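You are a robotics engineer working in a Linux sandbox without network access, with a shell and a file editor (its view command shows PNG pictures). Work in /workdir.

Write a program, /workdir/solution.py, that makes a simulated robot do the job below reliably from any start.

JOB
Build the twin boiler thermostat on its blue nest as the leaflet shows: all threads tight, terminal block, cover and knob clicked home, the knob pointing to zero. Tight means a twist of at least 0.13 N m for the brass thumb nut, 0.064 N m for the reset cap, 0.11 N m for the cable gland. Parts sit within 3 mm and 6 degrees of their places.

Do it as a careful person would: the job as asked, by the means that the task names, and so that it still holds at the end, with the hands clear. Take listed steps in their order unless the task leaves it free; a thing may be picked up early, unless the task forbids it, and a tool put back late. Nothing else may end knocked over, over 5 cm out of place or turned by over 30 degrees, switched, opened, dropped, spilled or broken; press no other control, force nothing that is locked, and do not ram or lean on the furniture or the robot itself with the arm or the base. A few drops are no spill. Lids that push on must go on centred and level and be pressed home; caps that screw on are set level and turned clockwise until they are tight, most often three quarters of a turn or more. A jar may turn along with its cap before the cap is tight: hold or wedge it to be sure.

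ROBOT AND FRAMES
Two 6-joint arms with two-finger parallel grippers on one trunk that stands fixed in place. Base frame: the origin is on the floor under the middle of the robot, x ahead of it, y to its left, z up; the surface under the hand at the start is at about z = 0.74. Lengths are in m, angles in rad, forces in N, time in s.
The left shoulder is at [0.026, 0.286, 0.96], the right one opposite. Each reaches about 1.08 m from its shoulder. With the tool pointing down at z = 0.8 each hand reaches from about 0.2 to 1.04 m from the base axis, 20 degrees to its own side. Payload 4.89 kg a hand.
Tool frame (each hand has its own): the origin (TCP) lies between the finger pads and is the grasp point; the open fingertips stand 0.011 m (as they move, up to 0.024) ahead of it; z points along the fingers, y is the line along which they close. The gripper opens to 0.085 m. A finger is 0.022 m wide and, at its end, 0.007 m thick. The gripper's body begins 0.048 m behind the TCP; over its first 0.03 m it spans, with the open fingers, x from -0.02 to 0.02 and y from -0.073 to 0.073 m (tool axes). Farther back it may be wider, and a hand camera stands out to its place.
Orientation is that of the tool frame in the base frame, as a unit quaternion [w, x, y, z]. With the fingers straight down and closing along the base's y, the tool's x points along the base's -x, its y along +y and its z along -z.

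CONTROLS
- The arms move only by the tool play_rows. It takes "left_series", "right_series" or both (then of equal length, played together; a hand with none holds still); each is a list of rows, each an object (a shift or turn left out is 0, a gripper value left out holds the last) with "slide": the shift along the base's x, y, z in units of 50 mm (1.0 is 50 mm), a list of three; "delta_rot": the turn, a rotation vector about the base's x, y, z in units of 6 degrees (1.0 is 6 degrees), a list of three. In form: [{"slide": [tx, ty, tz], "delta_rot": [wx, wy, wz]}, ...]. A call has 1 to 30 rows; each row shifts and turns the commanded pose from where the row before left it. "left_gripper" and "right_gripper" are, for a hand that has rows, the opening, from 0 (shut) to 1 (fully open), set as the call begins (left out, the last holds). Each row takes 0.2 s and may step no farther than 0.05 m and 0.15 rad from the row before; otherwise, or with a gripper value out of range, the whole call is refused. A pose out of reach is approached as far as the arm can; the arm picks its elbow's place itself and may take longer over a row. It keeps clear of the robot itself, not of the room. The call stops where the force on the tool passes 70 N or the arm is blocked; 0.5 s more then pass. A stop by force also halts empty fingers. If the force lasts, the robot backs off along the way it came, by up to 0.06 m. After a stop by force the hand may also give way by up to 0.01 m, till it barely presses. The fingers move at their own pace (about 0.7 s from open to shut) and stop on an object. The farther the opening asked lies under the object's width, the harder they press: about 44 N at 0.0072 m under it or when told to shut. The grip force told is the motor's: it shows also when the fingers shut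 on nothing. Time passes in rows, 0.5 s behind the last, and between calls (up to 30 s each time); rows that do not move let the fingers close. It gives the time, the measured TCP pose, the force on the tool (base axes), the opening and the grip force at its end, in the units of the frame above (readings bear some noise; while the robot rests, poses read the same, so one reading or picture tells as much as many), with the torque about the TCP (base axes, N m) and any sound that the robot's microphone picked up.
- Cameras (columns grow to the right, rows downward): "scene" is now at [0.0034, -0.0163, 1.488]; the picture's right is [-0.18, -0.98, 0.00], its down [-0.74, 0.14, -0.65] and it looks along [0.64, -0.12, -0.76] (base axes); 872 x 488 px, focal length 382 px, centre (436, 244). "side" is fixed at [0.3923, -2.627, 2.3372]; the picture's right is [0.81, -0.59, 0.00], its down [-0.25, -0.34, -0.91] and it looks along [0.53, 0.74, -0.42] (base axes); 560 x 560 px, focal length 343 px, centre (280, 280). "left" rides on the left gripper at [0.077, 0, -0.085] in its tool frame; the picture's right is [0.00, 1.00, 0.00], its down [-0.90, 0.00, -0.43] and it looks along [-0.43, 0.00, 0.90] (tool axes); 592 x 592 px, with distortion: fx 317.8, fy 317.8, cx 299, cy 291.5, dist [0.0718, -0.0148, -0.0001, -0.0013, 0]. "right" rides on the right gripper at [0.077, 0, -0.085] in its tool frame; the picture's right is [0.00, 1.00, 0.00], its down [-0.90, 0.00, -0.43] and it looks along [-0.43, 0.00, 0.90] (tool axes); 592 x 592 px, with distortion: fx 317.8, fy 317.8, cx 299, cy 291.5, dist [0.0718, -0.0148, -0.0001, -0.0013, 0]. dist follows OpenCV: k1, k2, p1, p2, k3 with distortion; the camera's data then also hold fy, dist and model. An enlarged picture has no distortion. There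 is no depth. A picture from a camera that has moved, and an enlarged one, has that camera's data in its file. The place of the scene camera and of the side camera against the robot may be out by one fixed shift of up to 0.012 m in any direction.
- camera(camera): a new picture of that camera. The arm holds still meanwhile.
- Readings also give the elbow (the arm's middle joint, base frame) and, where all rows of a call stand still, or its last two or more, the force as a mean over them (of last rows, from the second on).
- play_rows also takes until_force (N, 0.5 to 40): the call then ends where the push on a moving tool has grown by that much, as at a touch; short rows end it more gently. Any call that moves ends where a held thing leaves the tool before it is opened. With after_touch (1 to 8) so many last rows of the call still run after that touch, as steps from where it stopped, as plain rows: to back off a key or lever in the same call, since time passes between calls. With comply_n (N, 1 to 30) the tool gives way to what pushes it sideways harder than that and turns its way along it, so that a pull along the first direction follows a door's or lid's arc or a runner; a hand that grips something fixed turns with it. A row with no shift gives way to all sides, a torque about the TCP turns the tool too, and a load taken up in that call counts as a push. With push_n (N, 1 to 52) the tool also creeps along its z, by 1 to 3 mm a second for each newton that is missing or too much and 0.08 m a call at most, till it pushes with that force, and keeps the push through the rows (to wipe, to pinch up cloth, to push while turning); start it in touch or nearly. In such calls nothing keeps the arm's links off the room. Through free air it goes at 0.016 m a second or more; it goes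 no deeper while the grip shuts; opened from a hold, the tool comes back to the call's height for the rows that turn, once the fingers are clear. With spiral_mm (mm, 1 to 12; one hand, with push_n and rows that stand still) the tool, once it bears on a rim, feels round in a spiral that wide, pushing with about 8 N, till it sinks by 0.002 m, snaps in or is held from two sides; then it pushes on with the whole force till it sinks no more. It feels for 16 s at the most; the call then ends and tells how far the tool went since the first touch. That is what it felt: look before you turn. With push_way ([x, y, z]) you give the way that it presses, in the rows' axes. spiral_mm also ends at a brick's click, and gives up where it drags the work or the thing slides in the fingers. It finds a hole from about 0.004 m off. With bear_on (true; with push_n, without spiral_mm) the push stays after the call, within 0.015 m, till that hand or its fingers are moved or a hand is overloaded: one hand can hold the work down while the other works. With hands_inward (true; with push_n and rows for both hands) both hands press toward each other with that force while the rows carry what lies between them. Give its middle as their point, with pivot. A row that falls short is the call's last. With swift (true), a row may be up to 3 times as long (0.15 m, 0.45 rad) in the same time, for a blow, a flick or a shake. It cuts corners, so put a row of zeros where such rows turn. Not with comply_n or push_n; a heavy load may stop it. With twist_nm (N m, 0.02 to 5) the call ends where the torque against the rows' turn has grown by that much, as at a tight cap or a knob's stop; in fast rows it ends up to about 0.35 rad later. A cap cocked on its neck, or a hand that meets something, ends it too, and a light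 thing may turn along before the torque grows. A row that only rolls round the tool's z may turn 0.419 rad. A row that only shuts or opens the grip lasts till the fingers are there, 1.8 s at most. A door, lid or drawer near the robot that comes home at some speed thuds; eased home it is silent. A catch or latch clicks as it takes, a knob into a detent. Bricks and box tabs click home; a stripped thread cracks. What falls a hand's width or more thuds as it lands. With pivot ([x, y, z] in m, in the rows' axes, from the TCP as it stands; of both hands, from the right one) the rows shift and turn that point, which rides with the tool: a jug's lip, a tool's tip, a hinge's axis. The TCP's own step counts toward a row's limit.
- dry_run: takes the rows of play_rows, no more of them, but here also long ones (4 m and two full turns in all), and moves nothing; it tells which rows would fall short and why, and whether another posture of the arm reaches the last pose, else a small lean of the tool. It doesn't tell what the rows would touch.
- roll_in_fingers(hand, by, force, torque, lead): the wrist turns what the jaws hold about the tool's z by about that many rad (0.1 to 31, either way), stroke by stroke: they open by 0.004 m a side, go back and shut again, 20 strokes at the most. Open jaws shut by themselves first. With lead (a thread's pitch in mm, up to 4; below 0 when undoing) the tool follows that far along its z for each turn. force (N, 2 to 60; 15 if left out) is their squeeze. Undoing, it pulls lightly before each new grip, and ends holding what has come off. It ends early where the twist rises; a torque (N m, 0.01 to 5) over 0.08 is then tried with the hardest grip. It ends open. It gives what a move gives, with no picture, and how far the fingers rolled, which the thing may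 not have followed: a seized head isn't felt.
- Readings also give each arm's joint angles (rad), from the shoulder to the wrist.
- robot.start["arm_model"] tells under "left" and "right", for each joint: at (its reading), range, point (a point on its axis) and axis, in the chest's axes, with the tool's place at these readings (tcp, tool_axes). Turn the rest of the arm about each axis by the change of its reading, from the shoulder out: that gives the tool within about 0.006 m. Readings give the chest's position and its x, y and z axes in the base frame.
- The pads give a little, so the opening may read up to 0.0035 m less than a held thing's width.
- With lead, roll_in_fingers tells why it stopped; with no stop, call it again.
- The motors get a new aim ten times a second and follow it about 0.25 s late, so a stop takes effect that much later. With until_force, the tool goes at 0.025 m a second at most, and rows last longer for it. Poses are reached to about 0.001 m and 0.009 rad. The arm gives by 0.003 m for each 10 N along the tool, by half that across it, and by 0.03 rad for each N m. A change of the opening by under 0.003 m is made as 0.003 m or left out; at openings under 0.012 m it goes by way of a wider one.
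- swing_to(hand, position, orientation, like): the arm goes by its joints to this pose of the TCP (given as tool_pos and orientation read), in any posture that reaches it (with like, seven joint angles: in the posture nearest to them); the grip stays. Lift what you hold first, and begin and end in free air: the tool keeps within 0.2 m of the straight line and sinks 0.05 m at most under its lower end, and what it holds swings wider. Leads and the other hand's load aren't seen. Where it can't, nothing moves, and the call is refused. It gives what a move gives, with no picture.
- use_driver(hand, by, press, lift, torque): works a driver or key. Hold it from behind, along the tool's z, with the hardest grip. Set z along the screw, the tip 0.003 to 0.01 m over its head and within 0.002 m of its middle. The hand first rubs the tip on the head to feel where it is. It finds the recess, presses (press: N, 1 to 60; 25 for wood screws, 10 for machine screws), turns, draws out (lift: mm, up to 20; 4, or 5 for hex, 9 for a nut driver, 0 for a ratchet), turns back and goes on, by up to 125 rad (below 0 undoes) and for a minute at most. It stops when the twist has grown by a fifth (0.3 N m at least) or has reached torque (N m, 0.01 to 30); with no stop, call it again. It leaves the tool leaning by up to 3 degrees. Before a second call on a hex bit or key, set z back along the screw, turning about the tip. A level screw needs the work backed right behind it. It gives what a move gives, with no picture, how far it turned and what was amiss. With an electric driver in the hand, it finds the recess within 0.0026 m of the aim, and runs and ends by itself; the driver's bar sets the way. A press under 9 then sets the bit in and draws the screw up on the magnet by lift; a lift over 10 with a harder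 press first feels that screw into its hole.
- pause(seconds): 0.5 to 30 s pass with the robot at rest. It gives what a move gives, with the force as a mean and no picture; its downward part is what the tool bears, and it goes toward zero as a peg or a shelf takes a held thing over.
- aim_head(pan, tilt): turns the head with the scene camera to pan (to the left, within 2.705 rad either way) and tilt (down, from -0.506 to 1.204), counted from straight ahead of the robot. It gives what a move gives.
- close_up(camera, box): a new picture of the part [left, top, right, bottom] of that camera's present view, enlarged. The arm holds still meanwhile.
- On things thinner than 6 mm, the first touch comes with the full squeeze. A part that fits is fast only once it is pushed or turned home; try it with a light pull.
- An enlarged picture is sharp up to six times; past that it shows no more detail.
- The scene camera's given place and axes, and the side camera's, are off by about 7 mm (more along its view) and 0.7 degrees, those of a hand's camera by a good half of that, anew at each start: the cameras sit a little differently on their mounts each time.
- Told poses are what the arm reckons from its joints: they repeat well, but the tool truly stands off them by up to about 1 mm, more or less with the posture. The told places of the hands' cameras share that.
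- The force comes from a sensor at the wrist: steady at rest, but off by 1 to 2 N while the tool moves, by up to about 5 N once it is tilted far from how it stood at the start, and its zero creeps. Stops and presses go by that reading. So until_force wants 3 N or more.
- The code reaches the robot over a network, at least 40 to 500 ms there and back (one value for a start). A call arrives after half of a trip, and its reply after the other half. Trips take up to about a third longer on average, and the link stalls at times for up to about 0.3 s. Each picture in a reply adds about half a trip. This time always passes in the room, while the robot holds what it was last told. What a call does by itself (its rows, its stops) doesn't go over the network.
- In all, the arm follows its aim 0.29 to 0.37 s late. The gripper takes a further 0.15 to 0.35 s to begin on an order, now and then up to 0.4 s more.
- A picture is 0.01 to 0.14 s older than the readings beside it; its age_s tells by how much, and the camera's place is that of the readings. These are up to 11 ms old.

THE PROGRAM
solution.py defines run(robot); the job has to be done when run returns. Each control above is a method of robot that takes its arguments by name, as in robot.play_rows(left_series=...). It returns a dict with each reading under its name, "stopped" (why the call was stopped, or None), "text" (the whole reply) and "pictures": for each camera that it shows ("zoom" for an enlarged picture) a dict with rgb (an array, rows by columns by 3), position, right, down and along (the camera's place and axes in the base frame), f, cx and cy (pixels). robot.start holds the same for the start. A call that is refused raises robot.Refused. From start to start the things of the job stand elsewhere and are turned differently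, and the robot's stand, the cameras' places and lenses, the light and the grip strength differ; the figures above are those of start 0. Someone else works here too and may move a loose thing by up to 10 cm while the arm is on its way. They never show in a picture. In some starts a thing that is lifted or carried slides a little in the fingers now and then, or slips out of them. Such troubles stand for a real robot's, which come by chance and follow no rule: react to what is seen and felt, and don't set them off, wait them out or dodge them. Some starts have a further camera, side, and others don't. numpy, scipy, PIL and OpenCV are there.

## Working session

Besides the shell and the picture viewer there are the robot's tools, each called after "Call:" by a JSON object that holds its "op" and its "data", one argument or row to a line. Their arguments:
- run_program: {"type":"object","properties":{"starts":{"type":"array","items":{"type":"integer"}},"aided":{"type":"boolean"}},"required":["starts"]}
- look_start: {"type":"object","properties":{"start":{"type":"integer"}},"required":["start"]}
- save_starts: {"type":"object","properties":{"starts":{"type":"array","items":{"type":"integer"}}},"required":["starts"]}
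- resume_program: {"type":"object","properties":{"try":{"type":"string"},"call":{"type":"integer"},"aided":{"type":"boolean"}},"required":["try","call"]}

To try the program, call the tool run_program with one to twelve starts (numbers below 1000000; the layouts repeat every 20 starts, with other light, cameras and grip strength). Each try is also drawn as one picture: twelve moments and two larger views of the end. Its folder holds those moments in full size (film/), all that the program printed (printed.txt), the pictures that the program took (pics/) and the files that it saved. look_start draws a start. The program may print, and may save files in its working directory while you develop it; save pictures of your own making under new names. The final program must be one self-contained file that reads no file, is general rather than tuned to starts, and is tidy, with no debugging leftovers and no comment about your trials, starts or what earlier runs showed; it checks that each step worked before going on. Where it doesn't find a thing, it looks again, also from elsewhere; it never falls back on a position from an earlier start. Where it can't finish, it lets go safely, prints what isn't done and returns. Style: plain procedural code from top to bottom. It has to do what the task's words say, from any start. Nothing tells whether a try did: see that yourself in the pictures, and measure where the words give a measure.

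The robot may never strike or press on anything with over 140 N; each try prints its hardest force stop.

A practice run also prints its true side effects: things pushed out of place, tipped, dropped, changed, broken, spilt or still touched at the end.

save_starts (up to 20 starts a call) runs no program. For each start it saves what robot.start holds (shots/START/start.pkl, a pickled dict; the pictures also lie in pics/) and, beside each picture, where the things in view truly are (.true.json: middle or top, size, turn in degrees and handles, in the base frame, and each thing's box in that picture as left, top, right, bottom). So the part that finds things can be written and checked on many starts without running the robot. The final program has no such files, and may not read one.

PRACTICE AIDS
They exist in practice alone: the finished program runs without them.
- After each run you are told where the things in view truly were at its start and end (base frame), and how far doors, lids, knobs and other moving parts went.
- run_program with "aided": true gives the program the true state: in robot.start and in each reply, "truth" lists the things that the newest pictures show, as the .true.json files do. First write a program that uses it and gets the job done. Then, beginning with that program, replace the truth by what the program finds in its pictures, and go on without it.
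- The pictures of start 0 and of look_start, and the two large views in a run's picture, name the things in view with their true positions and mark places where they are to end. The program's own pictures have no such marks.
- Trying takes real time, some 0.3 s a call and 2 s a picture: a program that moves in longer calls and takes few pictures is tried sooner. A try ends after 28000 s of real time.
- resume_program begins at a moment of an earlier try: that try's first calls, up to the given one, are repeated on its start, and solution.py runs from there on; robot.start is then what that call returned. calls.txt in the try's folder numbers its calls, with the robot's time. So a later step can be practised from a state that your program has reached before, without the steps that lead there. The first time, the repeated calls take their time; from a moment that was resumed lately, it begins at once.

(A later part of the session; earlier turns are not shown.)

Call:
{"op": "run_program", "data": {
  "starts": [66,72,73,74,75,76,77,78]
}}

```text
start 66: the program ran to its end; ended at 803 s after 463 calls; force stops 0; side effects: none; picture: runs/023_start66/film.png
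truly, at the start (base frame, m): thermostat chassis middle [0.746, 0.439, 0.775], turned -137.0 degrees; bulb sensor middle [0.48, 0.313, 0.756], turned -18.0 degrees; ceramic switch deck middle [0.492, 0.504, 0.755], turned 47.0 degrees; push pin middle [0.647, 0.166, 0.75], turned -15.0 degrees; copper contact blade middle [0.612, 0.346, 0.744], turned 178.0 degrees; return spring middle [0.606, -0.092, 0.747], turned -85.0 degrees; bulb sensor middle [0.612, 0.223, 0.751], turned -141.0 degrees; ceramic switch deck middle [0.493, 0.158, 0.755], turned -125.0 degrees; push pin middle [0.614, 0.291, 0.75], turned -153.0 degrees; copper contact blade middle [0.672, 0.271, 0.744], turned 96.0 degrees; return spring middle [0.58, -0.389, 0.747], turned -121.0 degrees; spindle bridge middle [0.494, -0.051, 0.758], turned -51.0 degrees; dial bezel middle [0.513, -0.179, 0.744], turned 173.0 degrees; terminal block middle [0.86, -0.248, 0.748], turned -65.0 degrees; brass thumb nut middle [0.731, -0.23, 0.745], turned -57.0 degrees; brass thumb nut middle [0.689, -0.181, 0.745], turned -39.0 degrees
truly, at the end (base frame, m): thermostat chassis middle [0.62, 0.05, 0.845], turned -90.0 degrees; bulb sensor middle [0.62, 0.086, 0.791], turned -90.0 degrees; ceramic switch deck middle [0.62, 0.038, 0.847], turned -90.0 degrees; push pin middle [0.62, 0.086, 0.84], turned -15.0 degrees; copper contact blade middle [0.62, 0.086, 0.855], turned 89.0 degrees; bulb sensor middle [0.62, 0.038, 0.791], turned -105.0 degrees; ceramic switch deck middle [0.62, 0.086, 0.847], turned -90.0 degrees; push pin middle [0.62, 0.038, 0.84], turned 117.0 degrees; copper contact blade middle [0.62, 0.038, 0.855], turned 90.0 degrees; spindle bridge middle [0.62, 0.062, 0.885], turned -90.0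 degrees; dial bezel middle [0.513, -0.179, 0.744], turned 173.0 degrees; terminal block middle [0.619, -0.021, 0.824], turned 90.0 degrees; brass thumb nut middle [0.62, 0.122, 0.875], turned 36.0 degrees; brass thumb nut middle [0.689, -0.181, 0.745], turned -39.0 degrees; thermostat cover middle [0.738, -0.023, 0.769], turned 81.0 degrees; pointer knob middle [0.587, -0.302, 0.75], turned 52.0 degrees
ssis True h[0.65] off[-0.11  0.2 ] calls1
  [94 t180 r408] sensor [-264. -140.   16.] up[1.   0.02 0.07] left w36 z73.3 26>60 way1.0 to rack 5s
  [115 t217 r447] sensor [-270.   80.   44.] up[0.01 0.   1.  ] left w36 z67.1 0>0 way1.0 to SEAT 1s
      insert sensor True h[0.25] off[0.05 0.6 ] calls1
  [136 t252 r500] sensor [-174.   -8.   11.] up[0.97 0.01 0.22] left w36 z70.7 32>45 way1.0 to rack 10s
  [157 t293 r545] sensor [-270.   80.   44.] up[-0.01  0.    1.  ] left w36 z67.1 0>0 way1.0 to SEAT 2s
      insert sensor True h[0.03] off[-0.35  0.84] calls1
  [178 t328 r589] deck [-108. -127.   15.] up[-0.01 -0.    1.  ] left w48 z3.5 0>0 way1.0 to SEAT 1s
      insert deck True h[0.57] off[ 0.51 -0.2 ] calls1
  [199 t358 r640] deck [-454. -127.   15.] up[0.   0.02 1.  ] left w48 z3.5 1>0 way1.0 to SEAT 0s
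      insert deck True h[0.18] off[0.18 0.36] calls1
  [220 t393 r696] pin [-385.  -74.   22.] up[0. 0. 1.] left w12 z16.3 0>0 way1.0 to SEAT 1s
      insert pin True h[-1.18] off[0.02 0.03] calls1
  [241 t424 r736] pin [-242.   -6.   10.] up[0.   0.02 1.  ] left w12 z15.3 1>0 way1.0 to SEAT 1s
      insert pin True h[-0.06] off[0.41 0.1 ] calls1
  [262 t455 r775] blade [-296.   -8.    4.] up[-0.01  0.03  1.  ] left w17 z2.7 2>0 way1.0 to SEAT 2s
      insert blade True h[0.34] off[-0.47 -0.48] calls1
  [283 t487 r819] blade [-221.   53.    5.] up[-0.    0.1   0.99] left w44 z7.1 36>30 way0.8 to [-220.  -30.    4.] up[0. 0. 1.] 7s
  [302 t522 r855] blade [-219.  -31.    4.] up[0. 0. 1.] left w17 z2.7 0>0 way1.0 to SEAT 1s
      insert blade True h[0.99] off[ 0.35 -0.46] calls1
  [323 t553 r892] spring [439. -40.   7.] up[ 0.01 -0.01  1.  ] right w10 z8.8 1>0 way1.0 to SEAT 1s
      insert spring True h[0.36] off[ 0.   -0.08] calls1
  [345 t588 r944] spring [142. -14.   7.] up[-0.    0.01  1.  ] right w10 z8.8 0>0 way1.0 to SEAT 1s
      insert spring True h[-0.09] off[-0.47  0.15] calls1
  [366 t616 r983] terminal [298. 240.   8.] up[ 0.01 -0.    1.  ] right w40 z6.6 0>0 way1.0 to SEAT 1s
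      insert terminal True h[1.09] off[ 0.14 -0.06] calls1
  [388 t653 r1034] bridge [ 101. -126.   18.] up[0. 0. 1.] right w31 z2.8 0>0 way1.0 to SEAT 3s
      insert bridge True h[0.34] off[0.22 0.2 ] calls1
  [409 t685 r1071] nut [281. 111.   5.] up[ 0.04 -0.02  1.  ] right w20 z3.7 2>0 way1.0 to SEAT 1s
      insert nut True h[3.98] off[-0.45  0.17] calls1
      tighten nut 0.179 calls8
      screw nut True turned 6.01
ABORT time guard
[463 t802 r1294] end rss 254

start 72: the program ran to its end; ended at 1879 s after 860 calls; force stops 0; side effects: none; picture: runs/023_start72/film.png
truly, at the start (base frame, m): thermostat chassis middle [0.713, -0.194, 0.782], turned 48.0 degrees; bulb sensor middle [0.949, -0.148, 0.751], turned -154.0 degrees; ceramic switch deck middle [0.951, -0.334, 0.755], turned 126.0 degrees; push pin middle [0.643, -0.344, 0.75], turned 104.0 degrees; copper contact blade middle [0.73, -0.344, 0.744], turned -165.0 degrees; return spring middle [0.48, -0.454, 0.747], turned -94.0 degrees; bulb sensor middle [1.082, -0.357, 0.751], turned -27.0 degrees; ceramic switch deck middle [0.6, -0.372, 0.755], turned -48.0 degrees; push pin middle [0.906, -0.282, 0.75], turned 47.0 degrees; copper contact blade middle [0.819, -0.059, 0.744], turned -154.0 degrees; return spring middle [0.576, -0.728, 0.747], turned 62.0 degrees; spindle bridge middle [0.78, -0.485, 0.758], turned 20.0 degrees; dial bezel middle [0.301, -0.712, 0.744], turned -122.0 degrees; terminal block middle [0.504, -0.68, 0.748], turned -135.0 degrees; brass thumb nut middle [0.402, -0.487, 0.745], turned 89.0 degrees; brass thumb nut middle [0.666, -0.606, 0.745], turned -54.0 degrees
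truly, at the end (base frame, m): thermostat chassis middle [0.615, -0.473, 0.845], turned -135.0 degrees; bulb sensor middle [0.64, -0.448, 0.791], turned 167.0 degrees; push pin middle [0.64, -0.448, 0.84], turned -166.0 degrees; copper contact blade middle [0.64, -0.449, 0.855], turned -134.0 degrees; ceramic switch deck middle [0.64, -0.449, 0.847], turned -134.0 degrees; copper contact blade middle [0.607, -0.483, 0.855], turned -135.0 degrees; spindle bridge middle [0.623, -0.465, 0.885], turned -135.0 degrees; dial bezel middle [0.641, -0.448, 0.891], turned -62.0 degrees; thermostat cover middle [0.615, -0.473, 0.854], turned -135.0 degrees; pointer knob middle [0.64, -0.448, 0.901], turned -134.0 degrees; reset cap middle [0.607, -0.482, 0.895], turned 160.0 degrees; cable gland middle [0.57, -0.519, 0.898], turned 52.0 degrees
-0.01]
    [561 t1202 r1881] -> [435. 140.  29.] up[ 0.  1. -0.]
  [561 t1202 r1890] cover [435. 140.  29.] up[ 0.  1. -0.] right w71 z35.6 45>45 way1.0 to [460.  80.  88.] up[1. 0. 0.] 9s
  [580 t1260 r1955] cover [458.  81.  88.] up[ 1.  0. -0.] right w58 z63.1 45>45 way1.0 to [220. 150.  38.] up[0. 0. 1.] 9s
  [607 t1327 r2031] cover [220. 151.  38.] up[-0.  0.  1.] right w58 z51.0 0>0 way1.0 to SEAT 0s
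      in hand cover True scores [] pads[-0.1   0.02  3.34] r[0.09 0.01 0.06] n867 gap58.1
    [618 t1353 r2058] PUT FAILED cover held
    [618 t1353 r2058] SET ASIDE cover gap58.1
  [629 t1379 r2091] cover [461.  81.  38.] up[0. 0. 1.] right w58 z51.0 0>0 way1.0 to SEAT 0s
      insert cover True h[1.42] off[-0.25 -0.04] calls1
  [651 t1426 r2174] gland [  3. 100.  11.] up[ 1.   -0.   -0.02] right w23 z20.5 14>14 way1.0 to [220. 150.  13.] up[ 1.    0.   -0.02] 10s
  [670 t1470 r2227] gland [216. 150.  12.] up[ 1.   -0.   -0.03] right w23 z11.1 46>45 way1.0 to gland ring 11s
    [677 t1493 r2243] TAKE FAILED gland lost
    [677 t1493 r2243] LOOK FOR gland [216. 149.  11.] up[ 1.   -0.   -0.05] 
    [685 t1512 r2260] -> [217. 150.  12.] up[ 0.97 -0.25 -0.  ]
  [685 t1512 r2270] gland [217. 150.  12.] up[ 0.97 -0.25 -0.  ] right w23 z11.1 45>45 way1.0 to gland ring 10s
      in hand gland True scores [] pads[-0.56  0.06  0.24] r[0.1  0.43 0.1 ] n853 gap22.4
  [706 t1560 r2320] gland [ 325. -124.   19.] up[ 0.01 -0.01  1.  ] right w23 z11.3 1>0 way1.0 to SEAT 0s
      in hand gland True scores [] pads[-0.    0.02  2.09] r[-0.01  0.14 -0.02] n812 gap22.4
    [717 t1580 r2342] PUT FAILED gland held
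    [717 t1580 r2342] SET ASIDE gland gap22.4
  [728 t1602 r2369] gland [460.  80.  15.] up[-0.  0.  1.] right w23 z11.3 0>0 way1.0 to SEAT 0s
      insert gland True h[4.29] off[0.71 0.5 ] calls1
      tighten gland 0.180 calls8
      screw gland True turned 2.98
  [770 t1693 r2586] cap [150.  45.   8.] up[-0.  0.  1.] right w21 z5.0 0>0 way1.0 to SEAT 1s
      insert cap True h[2.99] off[0.19 0.17] calls1
      tighten cap 0.131 calls8
      screw cap True turned 3.00
  [812 t1785 r2811] bezel [391. -54.   4.] up[-0. -0.  1.] right w44 z1.7 0>0 way1.0 to SEAT 1s
      insert bezel True h[0.22] off[ 0.06 -0.3 ] calls1
  [833 t1824 r2862] knob [ 220. -116.   10.] up[-0.01 -0.01  1.  ] right w28 z7.5 1>0 way1.0 to SEAT 1s
      insert knob True h[1.85] off[ 0.17 -0.25] calls1
    [854 t1865 r2931] PRESS ON knob
The thermostat is built.
[860 t1879 r2966] end rss 292

start 73: the program ran to its end; ended at 1341 s after 755 calls; force stops 0; side effects: none; picture: runs/023_start73/film.png
truly, at the start (base frame, m): thermostat chassis middle [0.495, 0.235, 0.783], turned -90.0 degrees; bulb sensor middle [0.594, 0.206, 0.751], turned -16.0 degrees; ceramic switch deck middle [0.472, 0.369, 0.755], turned -161.0 degrees; push pin middle [0.478, 0.446, 0.75], turned 55.0 degrees; return spring middle [0.735, -0.098, 0.747], turned 27.0 degrees; bulb sensor middle [0.56, 0.445, 0.751], turned -157.0 degrees; ceramic switch deck middle [0.856, 0.433, 0.755], turned 151.0 degrees; push pin middle [0.574, 0.05, 0.75], turned 123.0 degrees; copper contact blade middle [0.692, 0.346, 0.744], turned 115.0 degrees; spindle bridge middle [0.698, 0.024, 0.758], turned 87.0 degrees; dial bezel middle [0.508, -0.257, 0.744], turned -143.0 degrees; terminal block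 middle [0.463, -0.128, 0.748], turned 41.0 degrees; brass thumb nut middle [0.526, 0.082, 0.745], turned 41.0 degrees; brass thumb nut middle [0.777, -0.018, 0.745], turned 74.0 degrees; thermostat cover middle [0.696, -0.312, 0.769], turned 53.0 degrees; pointer knob middle [0.495, -0.428, 0.75], turned -121.0 degrees
truly, at the end (base frame, m): thermostat chassis middle [0.62, 0.0, 0.845], turned -90.0 degrees; bulb sensor middle [0.62, -0.012, 0.791], turned -75.0 degrees; ceramic switch deck middle [0.62, -0.012, 0.847], turned -91.0 degrees; push pin middle [0.619, -0.012, 0.84], turned -51.0 degrees; return spring middle [0.619, -0.028, 0.859], turned -18.0 degrees; bulb sensor middle [0.62, 0.036, 0.791], turned -90.0 degrees; ceramic switch deck middle [0.62, 0.036, 0.847], turned -90.0 degrees; push pin middle [0.62, 0.035, 0.84], turned 16.0 degrees; copper contact blade middle [0.62, 0.036, 0.855], turned 90.0 degrees; spindle bridge middle [0.62, 0.012, 0.885], turned -91.0 degrees; dial bezel middle [0.62, 0.037, 0.891], turned -143.0 degrees; brass thumb nut middle [0.62, -0.048, 0.875], turned -60.0 degrees; brass thumb nut middle [0.62, 0.072, 0.875], turned -11.0 degrees; thermostat cover middle [0.62, 0.0, 0.854], turned -90.0 degrees; pointer knob middle [0.62, 0.036, 0.901], turned -91.0 degrees; reset cap middle [0.62, -0.012, 0.895], turned 175.0 degrees
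 [323 t535 r919] spring [ 340. -174.    7.] up[-0.01 -0.02  1.  ] left w10 z8.8 1>0 way1.0 to SEAT 1s
      insert spring True h[0.58] off[0.43 0.46] calls1
  [344 t565 r961] spring [ 98. 115.   7.] up[0. 0. 1.] left w10 z8.8 0>0 way1.0 to SEAT 1s
      insert spring True h[0.39] off[-0.29 -0.34] calls1
  [365 t593 r999] terminal [ 128. -157.    8.] up[0.01 0.01 1.  ] left w40 z6.6 1>0 way1.0 to SEAT 1s
      insert terminal True h[1.95] off[ 0.21 -0.16] calls1
  [387 t626 r1060] bridge [-24.  78.  18.] up[-0.   -0.01  1.  ] left w54 z14.8 14>15 way1.0 to [-450.   90.   18.] up[0. 0. 1.] 15s
  [406 t669 r1100] bridge [-450.   90.   18.] up[0. 0. 1.] left w31 z2.8 0>0 way1.0 to SEAT 1s
      insert bridge True h[0.46] off[ 0.27 -0.35] calls1
  [427 t700 r1140] nut [ 18. 158.   5.] up[ 0.06 -0.01  1.  ] left w20 z3.7 3>0 way1.0 to SEAT 1s
      insert nut True h[4.47] off[0.51 0.24] calls1
      tighten nut 0.193 calls15
      screw nut True turned 5.99
  [492 t835 r1443] nut [-82. -94.   5.] up[-0.06 -0.    1.  ] left w20 z3.7 3>0 way1.0 to SEAT 0s
      insert nut True h[4.63] off[ 0.63 -0.61] calls1
      tighten nut 0.180 calls9
      screw nut True turned 6.01
  [551 t957 r1718] cover [312.  77.  29.] up[ 0.  1. -0.] right w71 z35.6 45>45 way1.0 to [330. 140.  88.] up[1. 0. 0.] 10s
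  [571 t1001 r1769] cover [329. 140.  88.] up[ 1. -0.  0.] right w58 z63.1 45>45 way1.0 to [410.  30.  38.] up[0. 0. 1.] 10s
  [590 t1041 r1810] cover [410.  30.  38.] up[-0.  0.  1.] right w58 z51.0 0>0 way1.0 to SEAT 0s
      insert cover True h[1.55] off[0.59 0.76] calls1
  [612 t1079 r1884] gland [112.  74.  12.] up[ 1.   -0.   -0.02] right w23 z12.8 34>60 way1.0 to gland ring 8s
  [634 t1121 r1931] gland [ 325. -125.   19.] up[0.01 0.   1.  ] right w23 z11.3 0>0 way1.0 to SEAT 1s
      insert gland True h[4.12] off[0.47 0.87] calls1
      tighten gland 0.160 calls5
      screw gland True turned 2.95
  [673 t1197 r2088] cap [165.  42.   8.] up[0.01 0.   1.  ] right w21 z5.0 0>0 way1.0 to SEAT 1s
      insert cap True h[3.25] off[0.12 0.  ] calls1
      tighten cap 0.130 calls4
      screw cap True turned 2.98
  [711 t1272 r2248] bezel [ 257. -111.    4.] up[-0. -0.  1.] right w44 z1.7 0>0 way1.0 to SEAT 2s
      insert bezel True h[0.05] off[-0.    0.39] calls1
  [732 t1302 r2293] knob [ 428. -124.   11.] up[-0.02  0.    1.  ] right w28 z7.5 1>0 way1.0 to SEAT 1s
      insert knob True h[3.03] off[-0.   -0.21] calls1
The thermostat is built.
[755 t1341 r2367] end rss 253

start 74: the program ran to its end; ended at 1448 s after 761 calls; force stops 0; side effects: none; picture: runs/023_start74/film.png
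truly, at the start (base frame, m): thermostat chassis middle [0.624, 0.14, 0.781], turned 155.0 degrees; bulb sensor middle [0.893, -0.081, 0.751], turned 130.0 degrees; ceramic switch deck middle [0.868, 0.398, 0.755], turned 132.0 degrees; push pin middle [0.765, 0.153, 0.75], turned 110.0 degrees; copper contact blade middle [0.73, 0.102, 0.744], turned -92.0 degrees; return spring middle [0.667, -0.505, 0.747], turned 30.0 degrees; bulb sensor middle [0.867, 0.164, 0.751], turned 59.0 degrees; ceramic switch deck middle [0.94, 0.264, 0.755], turned 5.0 degrees; push pin middle [0.835, 0.035, 0.75], turned -115.0 degrees; copper contact blade middle [0.762, 0.212, 0.744], turned -127.0 degrees; return spring middle [0.81, -0.194, 0.747], turned -61.0 degrees; spindle bridge middle [0.614, -0.2, 0.758], turned -103.0 degrees; dial bezel middle [0.716, -0.456, 0.744], turned -179.0 degrees; terminal block middle [0.629, -0.324, 0.748], turned -97.0 degrees; brass thumb nut middle [0.555, -0.147, 0.745], turned -87.0 degrees; brass thumb nut middle [0.756, -0.216, 0.745], turned 150.0 degrees
truly, at the end (base frame, m): thermostat chassis middle [0.72, -0.05, 0.845], turned -90.0 degrees; bulb sensor middle [0.72, -0.014, 0.791], turned -148.0 degrees; ceramic switch deck middle [0.72, -0.014, 0.847], turned -89.0 degrees; push pin middle [0.721, -0.014, 0.84], turned 21.0 degrees; copper contact blade middle [0.72, -0.014, 0.855], turned -89.0 degrees; bulb sensor middle [0.721, -0.062, 0.791], turned -44.0 degrees; ceramic switch deck middle [0.721, -0.062, 0.847], turned -90.0 degrees; push pin middle [0.721, -0.062, 0.84], turned 169.0 degrees; copper contact blade middle [0.721, -0.062, 0.855], turned 89.0 degrees; return spring middle [0.72, -0.078, 0.859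], turned -2.0 degrees; spindle bridge middle [0.721, -0.037, 0.885], turned -90.0 degrees; dial bezel middle [0.721, -0.013, 0.891], turned -119.0 degrees; terminal block middle [0.72, -0.121, 0.824], turned -90.0 degrees; brass thumb nut middle [0.72, -0.098, 0.875], turned -81.0 degrees; brass thumb nut middle [0.72, 0.022, 0.875], turned 171.0 degrees; thermostat cover middle [0.72, -0.05, 0.854], turned -90.0 degrees
rue h[0.44] off[-0.15 -0.16] calls1
  [352 t656 r1012] spring [455. -53.   7.] up[-0.01  0.02  1.  ] right w10 z8.8 1>0 way1.0 to SEAT 1s
      insert spring True h[0.37] off[0.08 0.19] calls1
  [374 t693 r1055] spring [144.  90.   7.] up[ 0.   -0.02  1.  ] right w10 z8.8 1>0 way1.0 to SEAT 1s
      insert spring True h[0.15] off[-0.54  0.04] calls1
  [395 t724 r1099] terminal [274. -91.   8.] up[-0. -0.  1.] right w40 z6.6 0>0 way1.0 to SEAT 1s
      insert terminal True h[0.96] off[0.11 0.01] calls1
  [417 t758 r1151] bridge [ 150. -106.   19.] up[-0. -0.  1.] right w31 z1.8 0>0 way1.0 to SEAT 4s
      insert bridge True h[0.07] off[0.33 0.45] calls1
  [438 t791 r1190] nut [166.  36.   5.] up[0.01 0.01 1.  ] right w20 z2.2 1>0 way1.0 to SEAT 1s
      insert nut True h[4.44] off[-0.18 -0.04] calls1
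      tighten nut 0.180 calls7
      screw nut True turned 6.01
  [491 t908 r1426] nut [  97. -165.    5.] up[0.04 0.01 1.  ] right w20 z2.2 2>0 way1.0 to SEAT 1s
      insert nut True h[4.64] off[-0.15 -0.42] calls1
      tighten nut 0.191 calls13
      screw nut True turned 6.02
  [554 t1044 r1726] cover [296. 207.  29.] up[0.   1.   0.01] right w71 z35.6 45>45 way1.0 to [160. 130.  88.] up[1. 0. 0.] 17s
      in hand cover True scores [] pads[0.84 0.03 0.87] r[ 0.07 -0.09 -0.07] n731 gap70.7
  [573 t1085 r1775] cover [160. 130.  88.] up[ 1.  0. -0.] right w58 z63.1 45>45 way1.0 to [160. 130.  38.] up[0. 0. 1.] 9s
  [592 t1127 r1819] cover [160. 130.  38.] up[-0. -0.  1.] right w58 z51.0 0>0 way1.0 to SEAT 0s
      insert cover True h[1.26] off[0.19 0.2 ] calls1
  [614 t1168 r1895] gland [326. -16.  11.] up[ 0.51 -0.86 -0.02] right w23 z11.1 46>45 way1.0 to gland ring 9s
  [635 t1209 r1937] gland [ 323. -127.   19.] up[ 0.   -0.01  1.  ] right w23 z11.3 0>0 way1.0 to SEAT 1s
      insert gland True h[3.9] off[-0.26  0.02] calls1
      tighten gland 0.158 calls8
      screw gland True turned 3.00
  [677 t1294 r2116] cap [335.  78.   9.] up[-0. -0.  1.] right w21 z5.0 0>0 way1.0 to SEAT 1s
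      insert cap True h[2.57] off[ 0.24 -0.6 ] calls1
      tighten cap 0.120 calls6
      screw cap True turned 3.00
  [717 t1372 r2287] bezel [406.  -4.   4.] up[ 0. -0.  1.] right w44 z1.7 0>0 way1.0 to SEAT 1s
      insert bezel True h[-0.08] off[0.32 0.27] calls1
  [738 t1407 r2335] knob [280.  81.  11.] up[ 0.   -0.01  1.  ] right w28 z7.5 1>0 way1.0 to SEAT 1s
      insert knob True h[2.37] off[-0.18  0.04] calls1
The thermostat is built.
[761 t1448 r2414] end rss 253

start 75: the program ran to its end; ended at 2311 s after 1141 calls; force stops 0; side effects: none; picture: runs/023_start75/film.png
truly, at the start (base frame, m): thermostat chassis middle [0.602, 0.328, 0.78], turned -101.0 degrees; bulb sensor middle [0.69, 0.138, 0.751], turned -159.0 degrees; ceramic switch deck middle [0.595, 0.181, 0.755], turned 169.0 degrees; push pin middle [0.809, 0.418, 0.75], turned -169.0 degrees; copper contact blade middle [0.896, 0.209, 0.744], turned -142.0 degrees; return spring middle [0.959, 0.08, 0.747], turned 22.0 degrees; bulb sensor middle [0.871, 0.072, 0.751], turned 179.0 degrees; ceramic switch deck middle [0.746, 0.332, 0.755], turned 173.0 degrees; push pin middle [0.713, 0.408, 0.75], turned 29.0 degrees; copper contact blade middle [0.933, 0.391, 0.744], turned 122.0 degrees; return spring middle [0.959, 0.041, 0.747], turned 45.0 degrees; spindle bridge middle [0.767, -0.086, 0.762], turned 114.0 degrees; dial bezel middle [0.641, -0.155, 0.744], turned 110.0 degrees; terminal block middle [0.719, -0.237, 0.748], turned 75.0 degrees; brass thumb nut middle [0.596, -0.307, 0.745], turned 99.0 degrees; brass thumb nut middle [0.666, 0.009, 0.745], turned -40.0 degrees
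truly, at the end (base frame, m): thermostat chassis middle [0.77, 0.1, 0.845], turned -90.0 degrees; bulb sensor middle [0.769, 0.136, 0.791], turned -59.0 degrees; ceramic switch deck middle [0.77, 0.088, 0.847], turned -90.0 degrees; push pin middle [0.769, 0.135, 0.84], turned 130.0 degrees; copper contact blade middle [0.769, 0.136, 0.855], turned 90.0 degrees; return spring middle [0.77, 0.12, 0.859], turned 38.0 degrees; bulb sensor middle [0.769, 0.088, 0.791], turned -76.0 degrees; ceramic switch deck middle [0.769, 0.136, 0.847], turned -90.0 degrees; push pin middle [0.77, 0.087, 0.84], turned -76.0 degrees; copper contact blade middle [0.769, 0.088, 0.855], turned 90.0 degrees; spindle bridge middle [0.77, 0.112, 0.885], turned -90.0 degrees; dial bezel middle [0.77, 0.136, 0.891], turned 72.0 degrees; brass thumb nut middle [0.77, 0.052, 0.875], turned -132.0 degrees; thermostat cover middle [0.77, 0.1, 0.854], turned -90.0 degrees; pointer knob middle [0.769, -0.36, 0.755], turned -180.0 degrees; reset cap middle [0.77, 0.088, 0.895], turned 3.0 degrees
] up[ 0.42 -0.44  0.79] tumbled
      search knob 1s None
      search knob anyhow 3s e0.63 c0.56 [271. 202.  14.] up[-0.54 -0.84 -0.01]
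    [1002 t1963 r3105] -> [271. 202.  14.] up[-0.61 -0.79 -0.  ]
  [1002 t1963 r3117] knob [271. 202.  14.] up[-0.61 -0.79 -0.  ] right w29 z7.1 61>30 way1.0 to [330. 130.  11.] up[0. 0. 1.] 12s
  [1021 t2007 r3168] knob [330. 128.  11.] up[0. 0. 1.] right w28 z7.4 7>57 way1.0 to [322. 130.  18.] up[0.9  0.   0.44] 10s
    [1030 t2030 r3187] TAKE FAILED knob held
    [1030 t2030 r3187] SET ASIDE knob gap0.0
    [1033 t2035 r3191] LOOK FOR knob [330. 131.  80.] up[-0.   -0.01  1.  ] tumbled
      search knob 1s e0.67 c0.50 [319. 120.  10.] up[0.01 0.01 1.  ]
      search knob anyhow 3s e0.67 c0.50 [319. 120.  10.] up[0.01 0.01 1.  ]
    [1039 t2048 r3205] -> [319. 120.  11.] up[0. 0. 1.]
  [1039 t2048 r3215] knob [319. 120.  11.] up[0. 0. 1.] right w28 z7.4 7>57 way1.0 to [322. 130.  18.] up[0.9  0.   0.44] 9s
  [1060 t2100 r3272] knob [333. 130.  14.] up[ 0.99  0.16 -0.01] right w28 z10.8 46>45 way1.0 to [460. 140.  11.] up[0. 0. 1.] 11s
      in hand knob True scores [] pads[ 0.93 -0.28  0.26] r[-0.16 -1.6  -0.07] n848 gap28.5
  [1079 t2139 r3323] knob [460. 139.  11.] up[ 0. -0.  1.] right w28 z10.1 30>60 way1.0 to [330. 130.  15.] up[1. 0. 0.] 10s
  [1098 t2177 r3373] knob [329. 128.  14.] up[ 0.99  0.15 -0.01] right w28 z10.8 46>45 way1.0 to [460. 140.  11.] up[0. 0. 1.] 11s
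      travel failed right bring 1 calls stopped in row 9 (right hand): the held thing left the tool; the commanded pose is now the measured one
    [1108 t2203 r3395] PUT FAILED knob held
    [1108 t2203 r3395] SET ASIDE knob gap0.0
    [1111 t2208 r3398] LOOK FOR knob [386. 132.  93.] up[ 0.7  -0.48  0.53] tumbled
      search knob 1s e0.55 c0.52 [406. 164.  10.] up[0.01 0.02 1.  ]
      search knob anyhow 3s e0.68 c0.57 [406. 164.  10.] up[ 0.01  0.   -1.  ]
    [1117 t2226 r3416] -> [406. 164.  11.] up[ 0.03  0.   -1.  ]
  [1117 t2226 r3430] knob [406. 164.  11.] up[ 0.03  0.   -1.  ] right w28 z11.5 47>45 way1.0 to [460.  -0.  15.] up[-1.  0.  0.] 14s
    [1119 t2249 r3445] TAKE FAILED knob replan
  [1119 t2249 r3460] knob [405. 161.  10.] up[-0.02  0.   -1.  ] right w28 z11.5 44>45 way1.0 to [460.  -0.  15.] up[-1.  0.  0.] 14s
  [1138 t2290 r3510] knob [459.   0.  15.] up[-1.  0.  0.] right w28 z10.1 60>30 way1.0 to [460. 140.  11.] up[0. 0. 1.] 10s
    [1140 t2307 r3521] TAKE FAILED knob replan
Not done: knob
[1141 t2311 r3525] end rss 401

start 76: the program ran to its end; ended at 1840 s after 924 calls; force stops 0; side effects: none; picture: runs/023_start76/film.png
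truly, at the start (base frame, m): thermostat chassis middle [0.645, 0.135, 0.783], turned -90.0 degrees; bulb sensor middle [0.758, 0.353, 0.751], turned -36.0 degrees; ceramic switch deck middle [0.645, 0.354, 0.755], turned -59.0 degrees; push pin middle [0.776, 0.262, 0.75], turned -161.0 degrees; copper contact blade middle [0.729, 0.354, 0.744], turned -42.0 degrees; return spring middle [0.669, -0.508, 0.747], turned -115.0 degrees; bulb sensor middle [0.872, -0.08, 0.751], turned -164.0 degrees; ceramic switch deck middle [0.783, 0.076, 0.755], turned -94.0 degrees; push pin middle [0.832, 0.289, 0.75], turned 107.0 degrees; copper contact blade middle [0.949, 0.254, 0.744], turned 23.0 degrees; return spring middle [0.931, -0.184, 0.747], turned 126.0 degrees; spindle bridge middle [0.691, -0.107, 0.763], turned 104.0 degrees; dial bezel middle [0.704, -0.567, 0.744], turned 0.0 degrees; terminal block middle [0.933, -0.384, 0.748], turned -88.0 degrees; brass thumb nut middle [0.889, -0.201, 0.745], turned 53.0 degrees; thermostat cover middle [0.785, -0.395, 0.769], turned -171.0 degrees
truly, at the end (base frame, m): thermostat chassis middle [0.77, -0.1, 0.845], turned -90.0 degrees; bulb sensor middle [0.77, -0.065, 0.791], turned -29.0 degrees; ceramic switch deck middle [0.77, -0.064, 0.847], turned -90.0 degrees; push pin middle [0.769, -0.113, 0.84], turned 109.0 degrees; copper contact blade middle [0.77, -0.113, 0.855], turned -90.0 degrees; ceramic switch deck middle [0.77, -0.112, 0.847], turned -90.0 degrees; push pin middle [0.77, -0.065, 0.84], turned 16.0 degrees; copper contact blade middle [0.77, -0.064, 0.855], turned -91.0 degrees; return spring middle [0.769, -0.129, 0.859], turned -174.0 degrees; spindle bridge middle [0.77, -0.088,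 0.885], turned -91.0 degrees; dial bezel middle [0.77, -0.064, 0.891], turned 59.0 degrees; brass thumb nut middle [0.77, -0.028, 0.875], turned 164.0 degrees; thermostat cover middle [0.77, -0.1, 0.854], turned -90.0 degrees; pointer knob middle [0.77, -0.064, 0.901], turned -90.0 degrees; reset cap middle [0.77, -0.112, 0.895], turned -109.0 degrees; cable gland middle [0.769, -0.164, 0.898], turned -50.0 degrees
      screw nut True turned 6.02
  [651 t1280 r2079] cover [295.  15.  29.] up[-0.  1. -0.] right w71 z35.6 45>45 way1.0 to [370.  50.  88.] up[1. 0. 0.] 10s
  [670 t1321 r2130] cover [371.  51.  88.] up[1. 0. 0.] right w58 z63.1 45>45 way1.0 to [370.  50.  38.] up[0. 0. 1.] 9s
      in hand cover True scores [] pads[-0.15 -0.09  0.37] r[-0.05  0.16  0.  ] n771 gap58.1
  [689 t1363 r2178] cover [370.  50.  39.] up[-0.  0.  1.] right w58 z51.0 0>0 way1.0 to SEAT 0s
    [698 t1382 r2196] TAKE FAILED cover held
    [698 t1382 r2196] SET ASIDE cover gap47.3
    [701 t1387 r2201] LOOK FOR cover [371.  50. 108.] up[-0.  0.  1.] tumbled
      search cover 3s e0.62 c0.96 [375.  42.  39.] up[ 0. -0.  1.]
      search cover anyhow 7s e0.62 c0.96 [375.  42.  39.] up[ 0. -0.  1.]
    [707 t1400 r2225] -> [375.  42.  38.] up[ 0. -0.  1.]
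  [707 t1400 r2225] cover [375.  42.  38.] up[ 0. -0.  1.] right w58 z51.0 0>0 way1.0 to SEAT 0s
      insert cover True h[1.53] off[-0.19 -0.11] calls1
  [729 t1455 r2310] gland [ 236. -138.   11.] up[ 1.   -0.01 -0.03] right w23 z17.2 32>60 way1.0 to gland ring 8s
    [737 t1479 r2330] TAKE FAILED gland lost
    [737 t1479 r2330] LOOK FOR gland [ 236. -138.   11.] up[ 1.   -0.01 -0.03] 
      search gland 2s e0.57 c0.93 [ 236. -138.   11.] up[ 1.   -0.   -0.02]
      search gland anyhow 4s e0.57 c0.93 [ 236. -138.   11.] up[ 1.   -0.01 -0.02]
    [746 t1502 r2359] -> [ 236. -138.   13.] up[ 1. -0.  0.]
  [746 t1502 r2367] gland [ 236. -138.   13.] up[ 1. -0.  0.] right w23 z17.2 30>60 way1.0 to gland ring 9s
  [767 t1548 r2416] gland [ 326. -125.   19.] up[0.01 0.   1.  ] right w23 z11.3 0>0 way1.0 to SEAT 0s
      insert gland True h[4.36] off[-0.33  0.53] calls1
      tighten gland 0.169 calls6
      screw gland True turned 2.98
  [807 t1628 r2586] cap [ 163. -118.    8.] up[0. 0. 1.] right w21 z5.0 0>0 way1.0 to SEAT 1s
      insert cap True h[3.04] off[ 0.52 -0.38] calls1
      tighten cap 0.031 calls12
      tighten cap 0.120 calls4
      screw cap True turned 3.35
  [861 t1726 r2816] bezel [467. -66.   3.] up[-0. -0.  1.] right w44 z1.7 0>0 way1.0 to SEAT 1s
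      insert bezel True h[-0.3] off[-0.54 -0.42] calls1
  [882 t1764 r2873] knob [395. 197.  11.] up[-0. -0.  1.] right w28 z7.4 7>7 way1.0 to [460.  -0.  11.] up[0. 0. 1.] 9s
  [901 t1800 r2914] knob [460.   1.  11.] up[0. 0. 1.] right w28 z7.5 0>0 way1.0 to SEAT 1s
      insert knob True h[2.46] off[0.49 0.26] calls1
The thermostat is built.
[924 t1840 r2987] end rss 300

start 77: the program ran to its end; ended at 1994 s after 973 calls; force stops 0; side effects: none; picture: runs/023_start77/film.png
truly, at the start (base frame, m): thermostat chassis middle [0.718, 0.158, 0.781], turned 51.0 degrees; bulb sensor middle [0.854, 0.143, 0.751], turned 58.0 degrees; ceramic switch deck middle [0.583, 0.311, 0.755], turned -40.0 degrees; push pin middle [0.573, 0.399, 0.75], turned 31.0 degrees; copper contact blade middle [0.672, 0.28, 0.744], turned -153.0 degrees; return spring middle [0.637, -0.081, 0.747], turned 115.0 degrees; bulb sensor middle [0.794, 0.354, 0.751], turned -19.0 degrees; ceramic switch deck middle [0.953, 0.29, 0.755], turned -42.0 degrees; push pin middle [0.603, 0.419, 0.75], turned 59.0 degrees; copper contact blade middle [0.74, 0.255, 0.745], turned -20.0 degrees; return spring middle [0.646, 0.042, 0.747], turned -119.0 degrees; spindle bridge middle [0.87, -0.006, 0.758], turned -70.0 degrees; dial bezel middle [0.848, -0.49, 0.744], turned 148.0 degrees; terminal block middle [0.643, -0.46, 0.748], turned 125.0 degrees; brass thumb nut middle [0.657, -0.155, 0.745], turned 47.0 degrees; brass thumb nut middle [0.742, 0.124, 0.746], turned -124.0 degrees
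truly, at the end (base frame, m): thermostat chassis middle [0.72, -0.05, 0.845], turned -90.0 degrees; bulb sensor middle [0.72, -0.062, 0.791], turned -121.0 degrees; ceramic switch deck middle [0.72, -0.062, 0.847], turned -90.0 degrees; push pin middle [0.719, -0.063, 0.84], turned -78.0 degrees; copper contact blade middle [0.72, -0.015, 0.855], turned 90.0 degrees; bulb sensor middle [0.72, -0.014, 0.791], turned -115.0 degrees; ceramic switch deck middle [0.72, -0.014, 0.847], turned -90.0 degrees; push pin middle [0.72, -0.015, 0.84], turned 52.0 degrees; copper contact blade middle [0.719, -0.063, 0.855], turned -89.0 degrees; return spring middle [0.719, -0.079, 0.859], turned 138.0 degrees; spindle bridge middle [0.72, -0.038, 0.885], turned -90.0 degrees; dial bezel middle [0.72, -0.014, 0.891], turned -167.0 degrees; terminal block middle [0.72, -0.121, 0.824], turned -90.0 degrees; brass thumb nut middle [0.72, 0.022, 0.875], turned 96.0 degrees; brass thumb nut middle [0.72, -0.098, 0.875], turned -132.0 degrees; thermostat cover middle [0.72, -0.05, 0.854], turned -90.0 degrees
 t1173 r1555] spring [ 200. -130.    5.] up[0.22 0.98 0.03] right w10 z5.4 58>30 way1.0 to spring pegs 4s
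  [586 t1217 r1598] spring [189. -29.  10.] up[-0.01 -0.01  1.  ] right w10 z8.8 1>0 way1.0 to SEAT 1s
      insert spring True h[-0.27] off[-0.21 -0.71] calls1
  [607 t1248 r1638] terminal [410. -77.   8.] up[-0. -0.  1.] right w40 z6.6 0>0 way1.0 to SEAT 1s
      insert terminal True h[1.47] off[ 0.12 -0.24] calls1
  [629 t1287 r1703] bridge [-44. 150.  19.] up[0. 0. 1.] right w31 z2.8 0>0 way1.0 to SEAT 9s
      insert bridge True h[0.8] off[0.49 0.11] calls1
  [650 t1322 r1742] nut [105. -63.   5.] up[ 0. -0.  1.] right w20 z2.2 0>0 way1.0 to SEAT 1s
      insert nut True h[4.64] off[0.14 0.56] calls1
      tighten nut 0.201 calls9
      screw nut True turned 6.01
  [705 t1447 r2009] nut [-174.   24.    5.] up[0. 0. 1.] right w20 z2.2 0>0 way1.0 to SEAT 0s
      insert nut True h[5.18] off[-0.    0.57] calls1
      tighten nut 0.179 calls12
      screw nut True turned 6.01
  [767 t1582 r2294] cover [240. 111.  29.] up[-0.  1.  0.] right w71 z35.6 45>45 way1.0 to [410. -10.  88.] up[1. 0. 0.] 10s
      in hand cover True scores [] pads[-0.22 -0.28  0.59] r[-0.17  0.18 -0.1 ] n755 gap70.7
  [786 t1623 r2351] cover [410. -10.  88.] up[ 1.  0. -0.] right w58 z63.1 45>45 way1.0 to [410. -10.  38.] up[0. 0. 1.] 10s
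      in hand cover True scores [] pads[-0.35  0.04  0.28] r[ 0.23 -0.12  0.19] n1057 gap58.0
  [805 t1666 r2403] cover [410. -10.  38.] up[-0.  0.  1.] right w58 z51.0 0>0 way1.0 to SEAT 0s
      insert cover True h[1.09] off[0.44 0.28] calls1
  [827 t1707 r2483] gland [ 104. -147.   12.] up[ 0.52 -0.86 -0.01] right w23 z12.2 60>30 way1.0 to gland ring 8s
  [848 t1752 r2531] gland [ 323. -126.   19.] up[ 0. -0.  1.] right w23 z11.3 0>0 way1.0 to SEAT 0s
      insert gland True h[3.96] off[-0.04  0.56] calls1
      tighten gland 0.181 calls5
      screw gland True turned 2.96
  [887 t1831 r2706] cap [ 377. -133.    8.] up[-0. -0.  1.] right w21 z5.0 0>0 way1.0 to SEAT 1s
      insert cap True h[2.53] off[ 0.4  -0.25] calls1
      tighten cap 0.111 calls8
      screw cap True turned 3.00
  [929 t1913 r2891] bezel [440. 128.   4.] up[ 0. -0.  1.] right w44 z1.7 0>0 way1.0 to SEAT 2s
      insert bezel True h[0.14] off[ 0.15 -0.39] calls1
  [950 t1949 r2940] knob [ 494. -114.   10.] up[0.01 0.01 1.  ] right w28 z7.5 1>0 way1.0 to SEAT 2s
      insert knob True h[2.33] off[ 0.36 -0.06] calls1
The thermostat is built.
[973 t1994 r3020] end rss 398

start 78: the program ran to its end; ended at 1802 s after 822 calls; force stops 0; side effects: none; picture: runs/023_start78/film.png
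truly, at the start (base frame, m): thermostat chassis middle [0.903, 0.379, 0.773], turned -150.0 degrees; bulb sensor middle [0.702, 0.479, 0.751], turned -26.0 degrees; ceramic switch deck middle [0.602, 0.45, 0.755], turned 132.0 degrees; push pin middle [0.616, 0.205, 0.75], turned -130.0 degrees; copper contact blade middle [0.844, 0.047, 0.744], turned 156.0 degrees; return spring middle [0.674, -0.419, 0.747], turned -152.0 degrees; bulb sensor middle [0.743, 0.255, 0.751], turned -48.0 degrees; ceramic switch deck middle [0.66, 0.145, 0.755], turned -78.0 degrees; push pin middle [0.658, 0.093, 0.75], turned -13.0 degrees; copper contact blade middle [0.867, 0.443, 0.744], turned -89.0 degrees; return spring middle [0.841, -0.037, 0.747], turned 135.0 degrees; spindle bridge middle [0.566, 0.012, 0.767], turned -125.0 degrees; dial bezel middle [0.828, -0.48, 0.744], turned 21.0 degrees; terminal block middle [0.832, -0.121, 0.748], turned -172.0 degrees; brass thumb nut middle [0.844, -0.415, 0.745], turned -137.0 degrees; brass thumb nut middle [0.644, -0.23, 0.745], turned 15.0 degrees
truly, at the end (base frame, m): thermostat chassis middle [0.72, 0.0, 0.845], turned -90.0 degrees; bulb sensor middle [0.72, 0.035, 0.791], turned -106.0 degrees; ceramic switch deck middle [0.72, 0.035, 0.847], turned -90.0 degrees; push pin middle [0.72, -0.013, 0.84], turned 153.0 degrees; copper contact blade middle [0.72, 0.035, 0.855], turned 90.0 degrees; bulb sensor middle [0.719, -0.013, 0.791], turned 166.0 degrees; ceramic switch deck middle [0.72, -0.013, 0.847], turned -90.0 degrees; push pin middle [0.72, 0.035, 0.84], turned -88.0 degrees; return spring middle [0.719, -0.028, 0.859], turned 179.0 degrees; spindle bridge middle [0.72, 0.012, 0.885], turned -90.0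 degrees; dial bezel middle [0.72, 0.035, 0.891], turned 111.0 degrees; brass thumb nut middle [0.72, -0.048, 0.875], turned 108.0 degrees; thermostat cover middle [0.72, 0.0, 0.854], turned -90.0 degrees; pointer knob middle [0.721, 0.036, 0.901], turned -91.0 degrees; reset cap middle [0.72, -0.012, 0.895], turned 20.0 degrees; cable gland middle [0.72, -0.064, 0.898], turned -32.0 degrees
0.01  0.09  1.65] r[-0.05  0.29  0.13] n913 gap16.8
      insert blade True h[0.41] off[0.14 0.1 ] calls1
  [402 t889 r1238] spring [419. -46.   7.] up[-0.01  0.01  1.  ] right w10 z8.8 1>0 way1.0 to SEAT 1s
      insert spring True h[0.63] off[-0.4  -0.37] calls1
  [424 t931 r1287] spring [ 37. 122.   7.] up[ 0. -0.  1.] right w10 z8.8 0>0 way1.0 to SEAT 1s
      insert spring True h[0.57] off[-0.32  0.26] calls1
  [445 t965 r1345] terminal [121. 112.   8.] up[-0.01  0.    1.  ] right w16 z4.6 1>0 way1.0 to [420. -10.   8.] up[0. 0. 1.] 10s
  [464 t1009 r1387] terminal [420. -11.   8.] up[0. 0. 1.] right w40 z6.6 0>0 way1.0 to SEAT 0s
      insert terminal True h[1.47] off[0.2  0.19] calls1
  [486 t1049 r1451] bridge [ -12. -154.   26.] up[-0.12 -0.02  0.99] right w31 z0.3 7>0 way1.0 to SEAT 3s
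      insert bridge True h[1.54] off[-0.9   0.29] calls1
  [507 t1086 r1503] nut [415. 125.   5.] up[0.08 0.   1.  ] right w20 z3.7 5>0 way1.0 to SEAT 1s
      insert nut True h[5.1] off[-0.76  0.3 ] calls1
      tighten nut 0.179 calls12
      screw nut True turned 6.01
  [565 t1227 r1774] nut [230. -76.   5.] up[ 0.05 -0.02  1.  ] right w20 z3.7 3>0 way1.0 to SEAT 0s
      insert nut True h[4.59] off[0.45 0.26] calls1
      tighten nut 0.181 calls23
      screw nut True turned 6.03
  [634 t1392 r2145] cover [262.  98.  39.] up[ 0.   -0.01  1.  ] right w58 z51.0 1>0 way1.0 to SEAT 1s
      insert cover True h[1.06] off[0.22 0.05] calls1
  [656 t1441 r2227] gland [ 138. -148.   11.] up[ 0.5  -0.86 -0.02] right w23 z11.1 46>45 way1.0 to gland ring 9s
  [677 t1487 r2271] gland [ 325. -125.   19.] up[ 0.01 -0.01  1.  ] right w23 z11.3 0>0 way1.0 to SEAT 1s
      insert gland True h[4.05] off[-0.4   0.99] calls1
      tighten gland 0.170 calls6
      screw gland True turned 2.95
  [717 t1580 r2491] cap [109.  71.   8.] up[ 0.01 -0.01  1.  ] right w21 z6.0 7>7 way1.0 to [420. -10.   8.] up[0. 0. 1.] 7s
  [736 t1620 r2534] cap [420. -10.   8.] up[0. 0. 1.] right w21 z5.0 0>0 way1.0 to SEAT 0s
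      insert cap True h[3.18] off[0.42 0.35] calls1
      tighten cap 0.120 calls8
      screw cap True turned 2.99
  [778 t1713 r2761] bezel [480. 108.   3.] up[ 0.01 -0.01  1.  ] right w44 z1.7 1>0 way1.0 to SEAT 1s
      insert bezel True h[-0.62] off[-0.3   0.09] calls1
  [799 t1755 r2818] knob [ 402. -120.   10.] up[-0.01  0.    1.  ] right w28 z7.5 1>0 way1.0 to SEAT 2s
      insert knob True h[2.55] off[0.08 0.24] calls1
The thermostat is built.
[822 t1802 r2902] end rss 253
```

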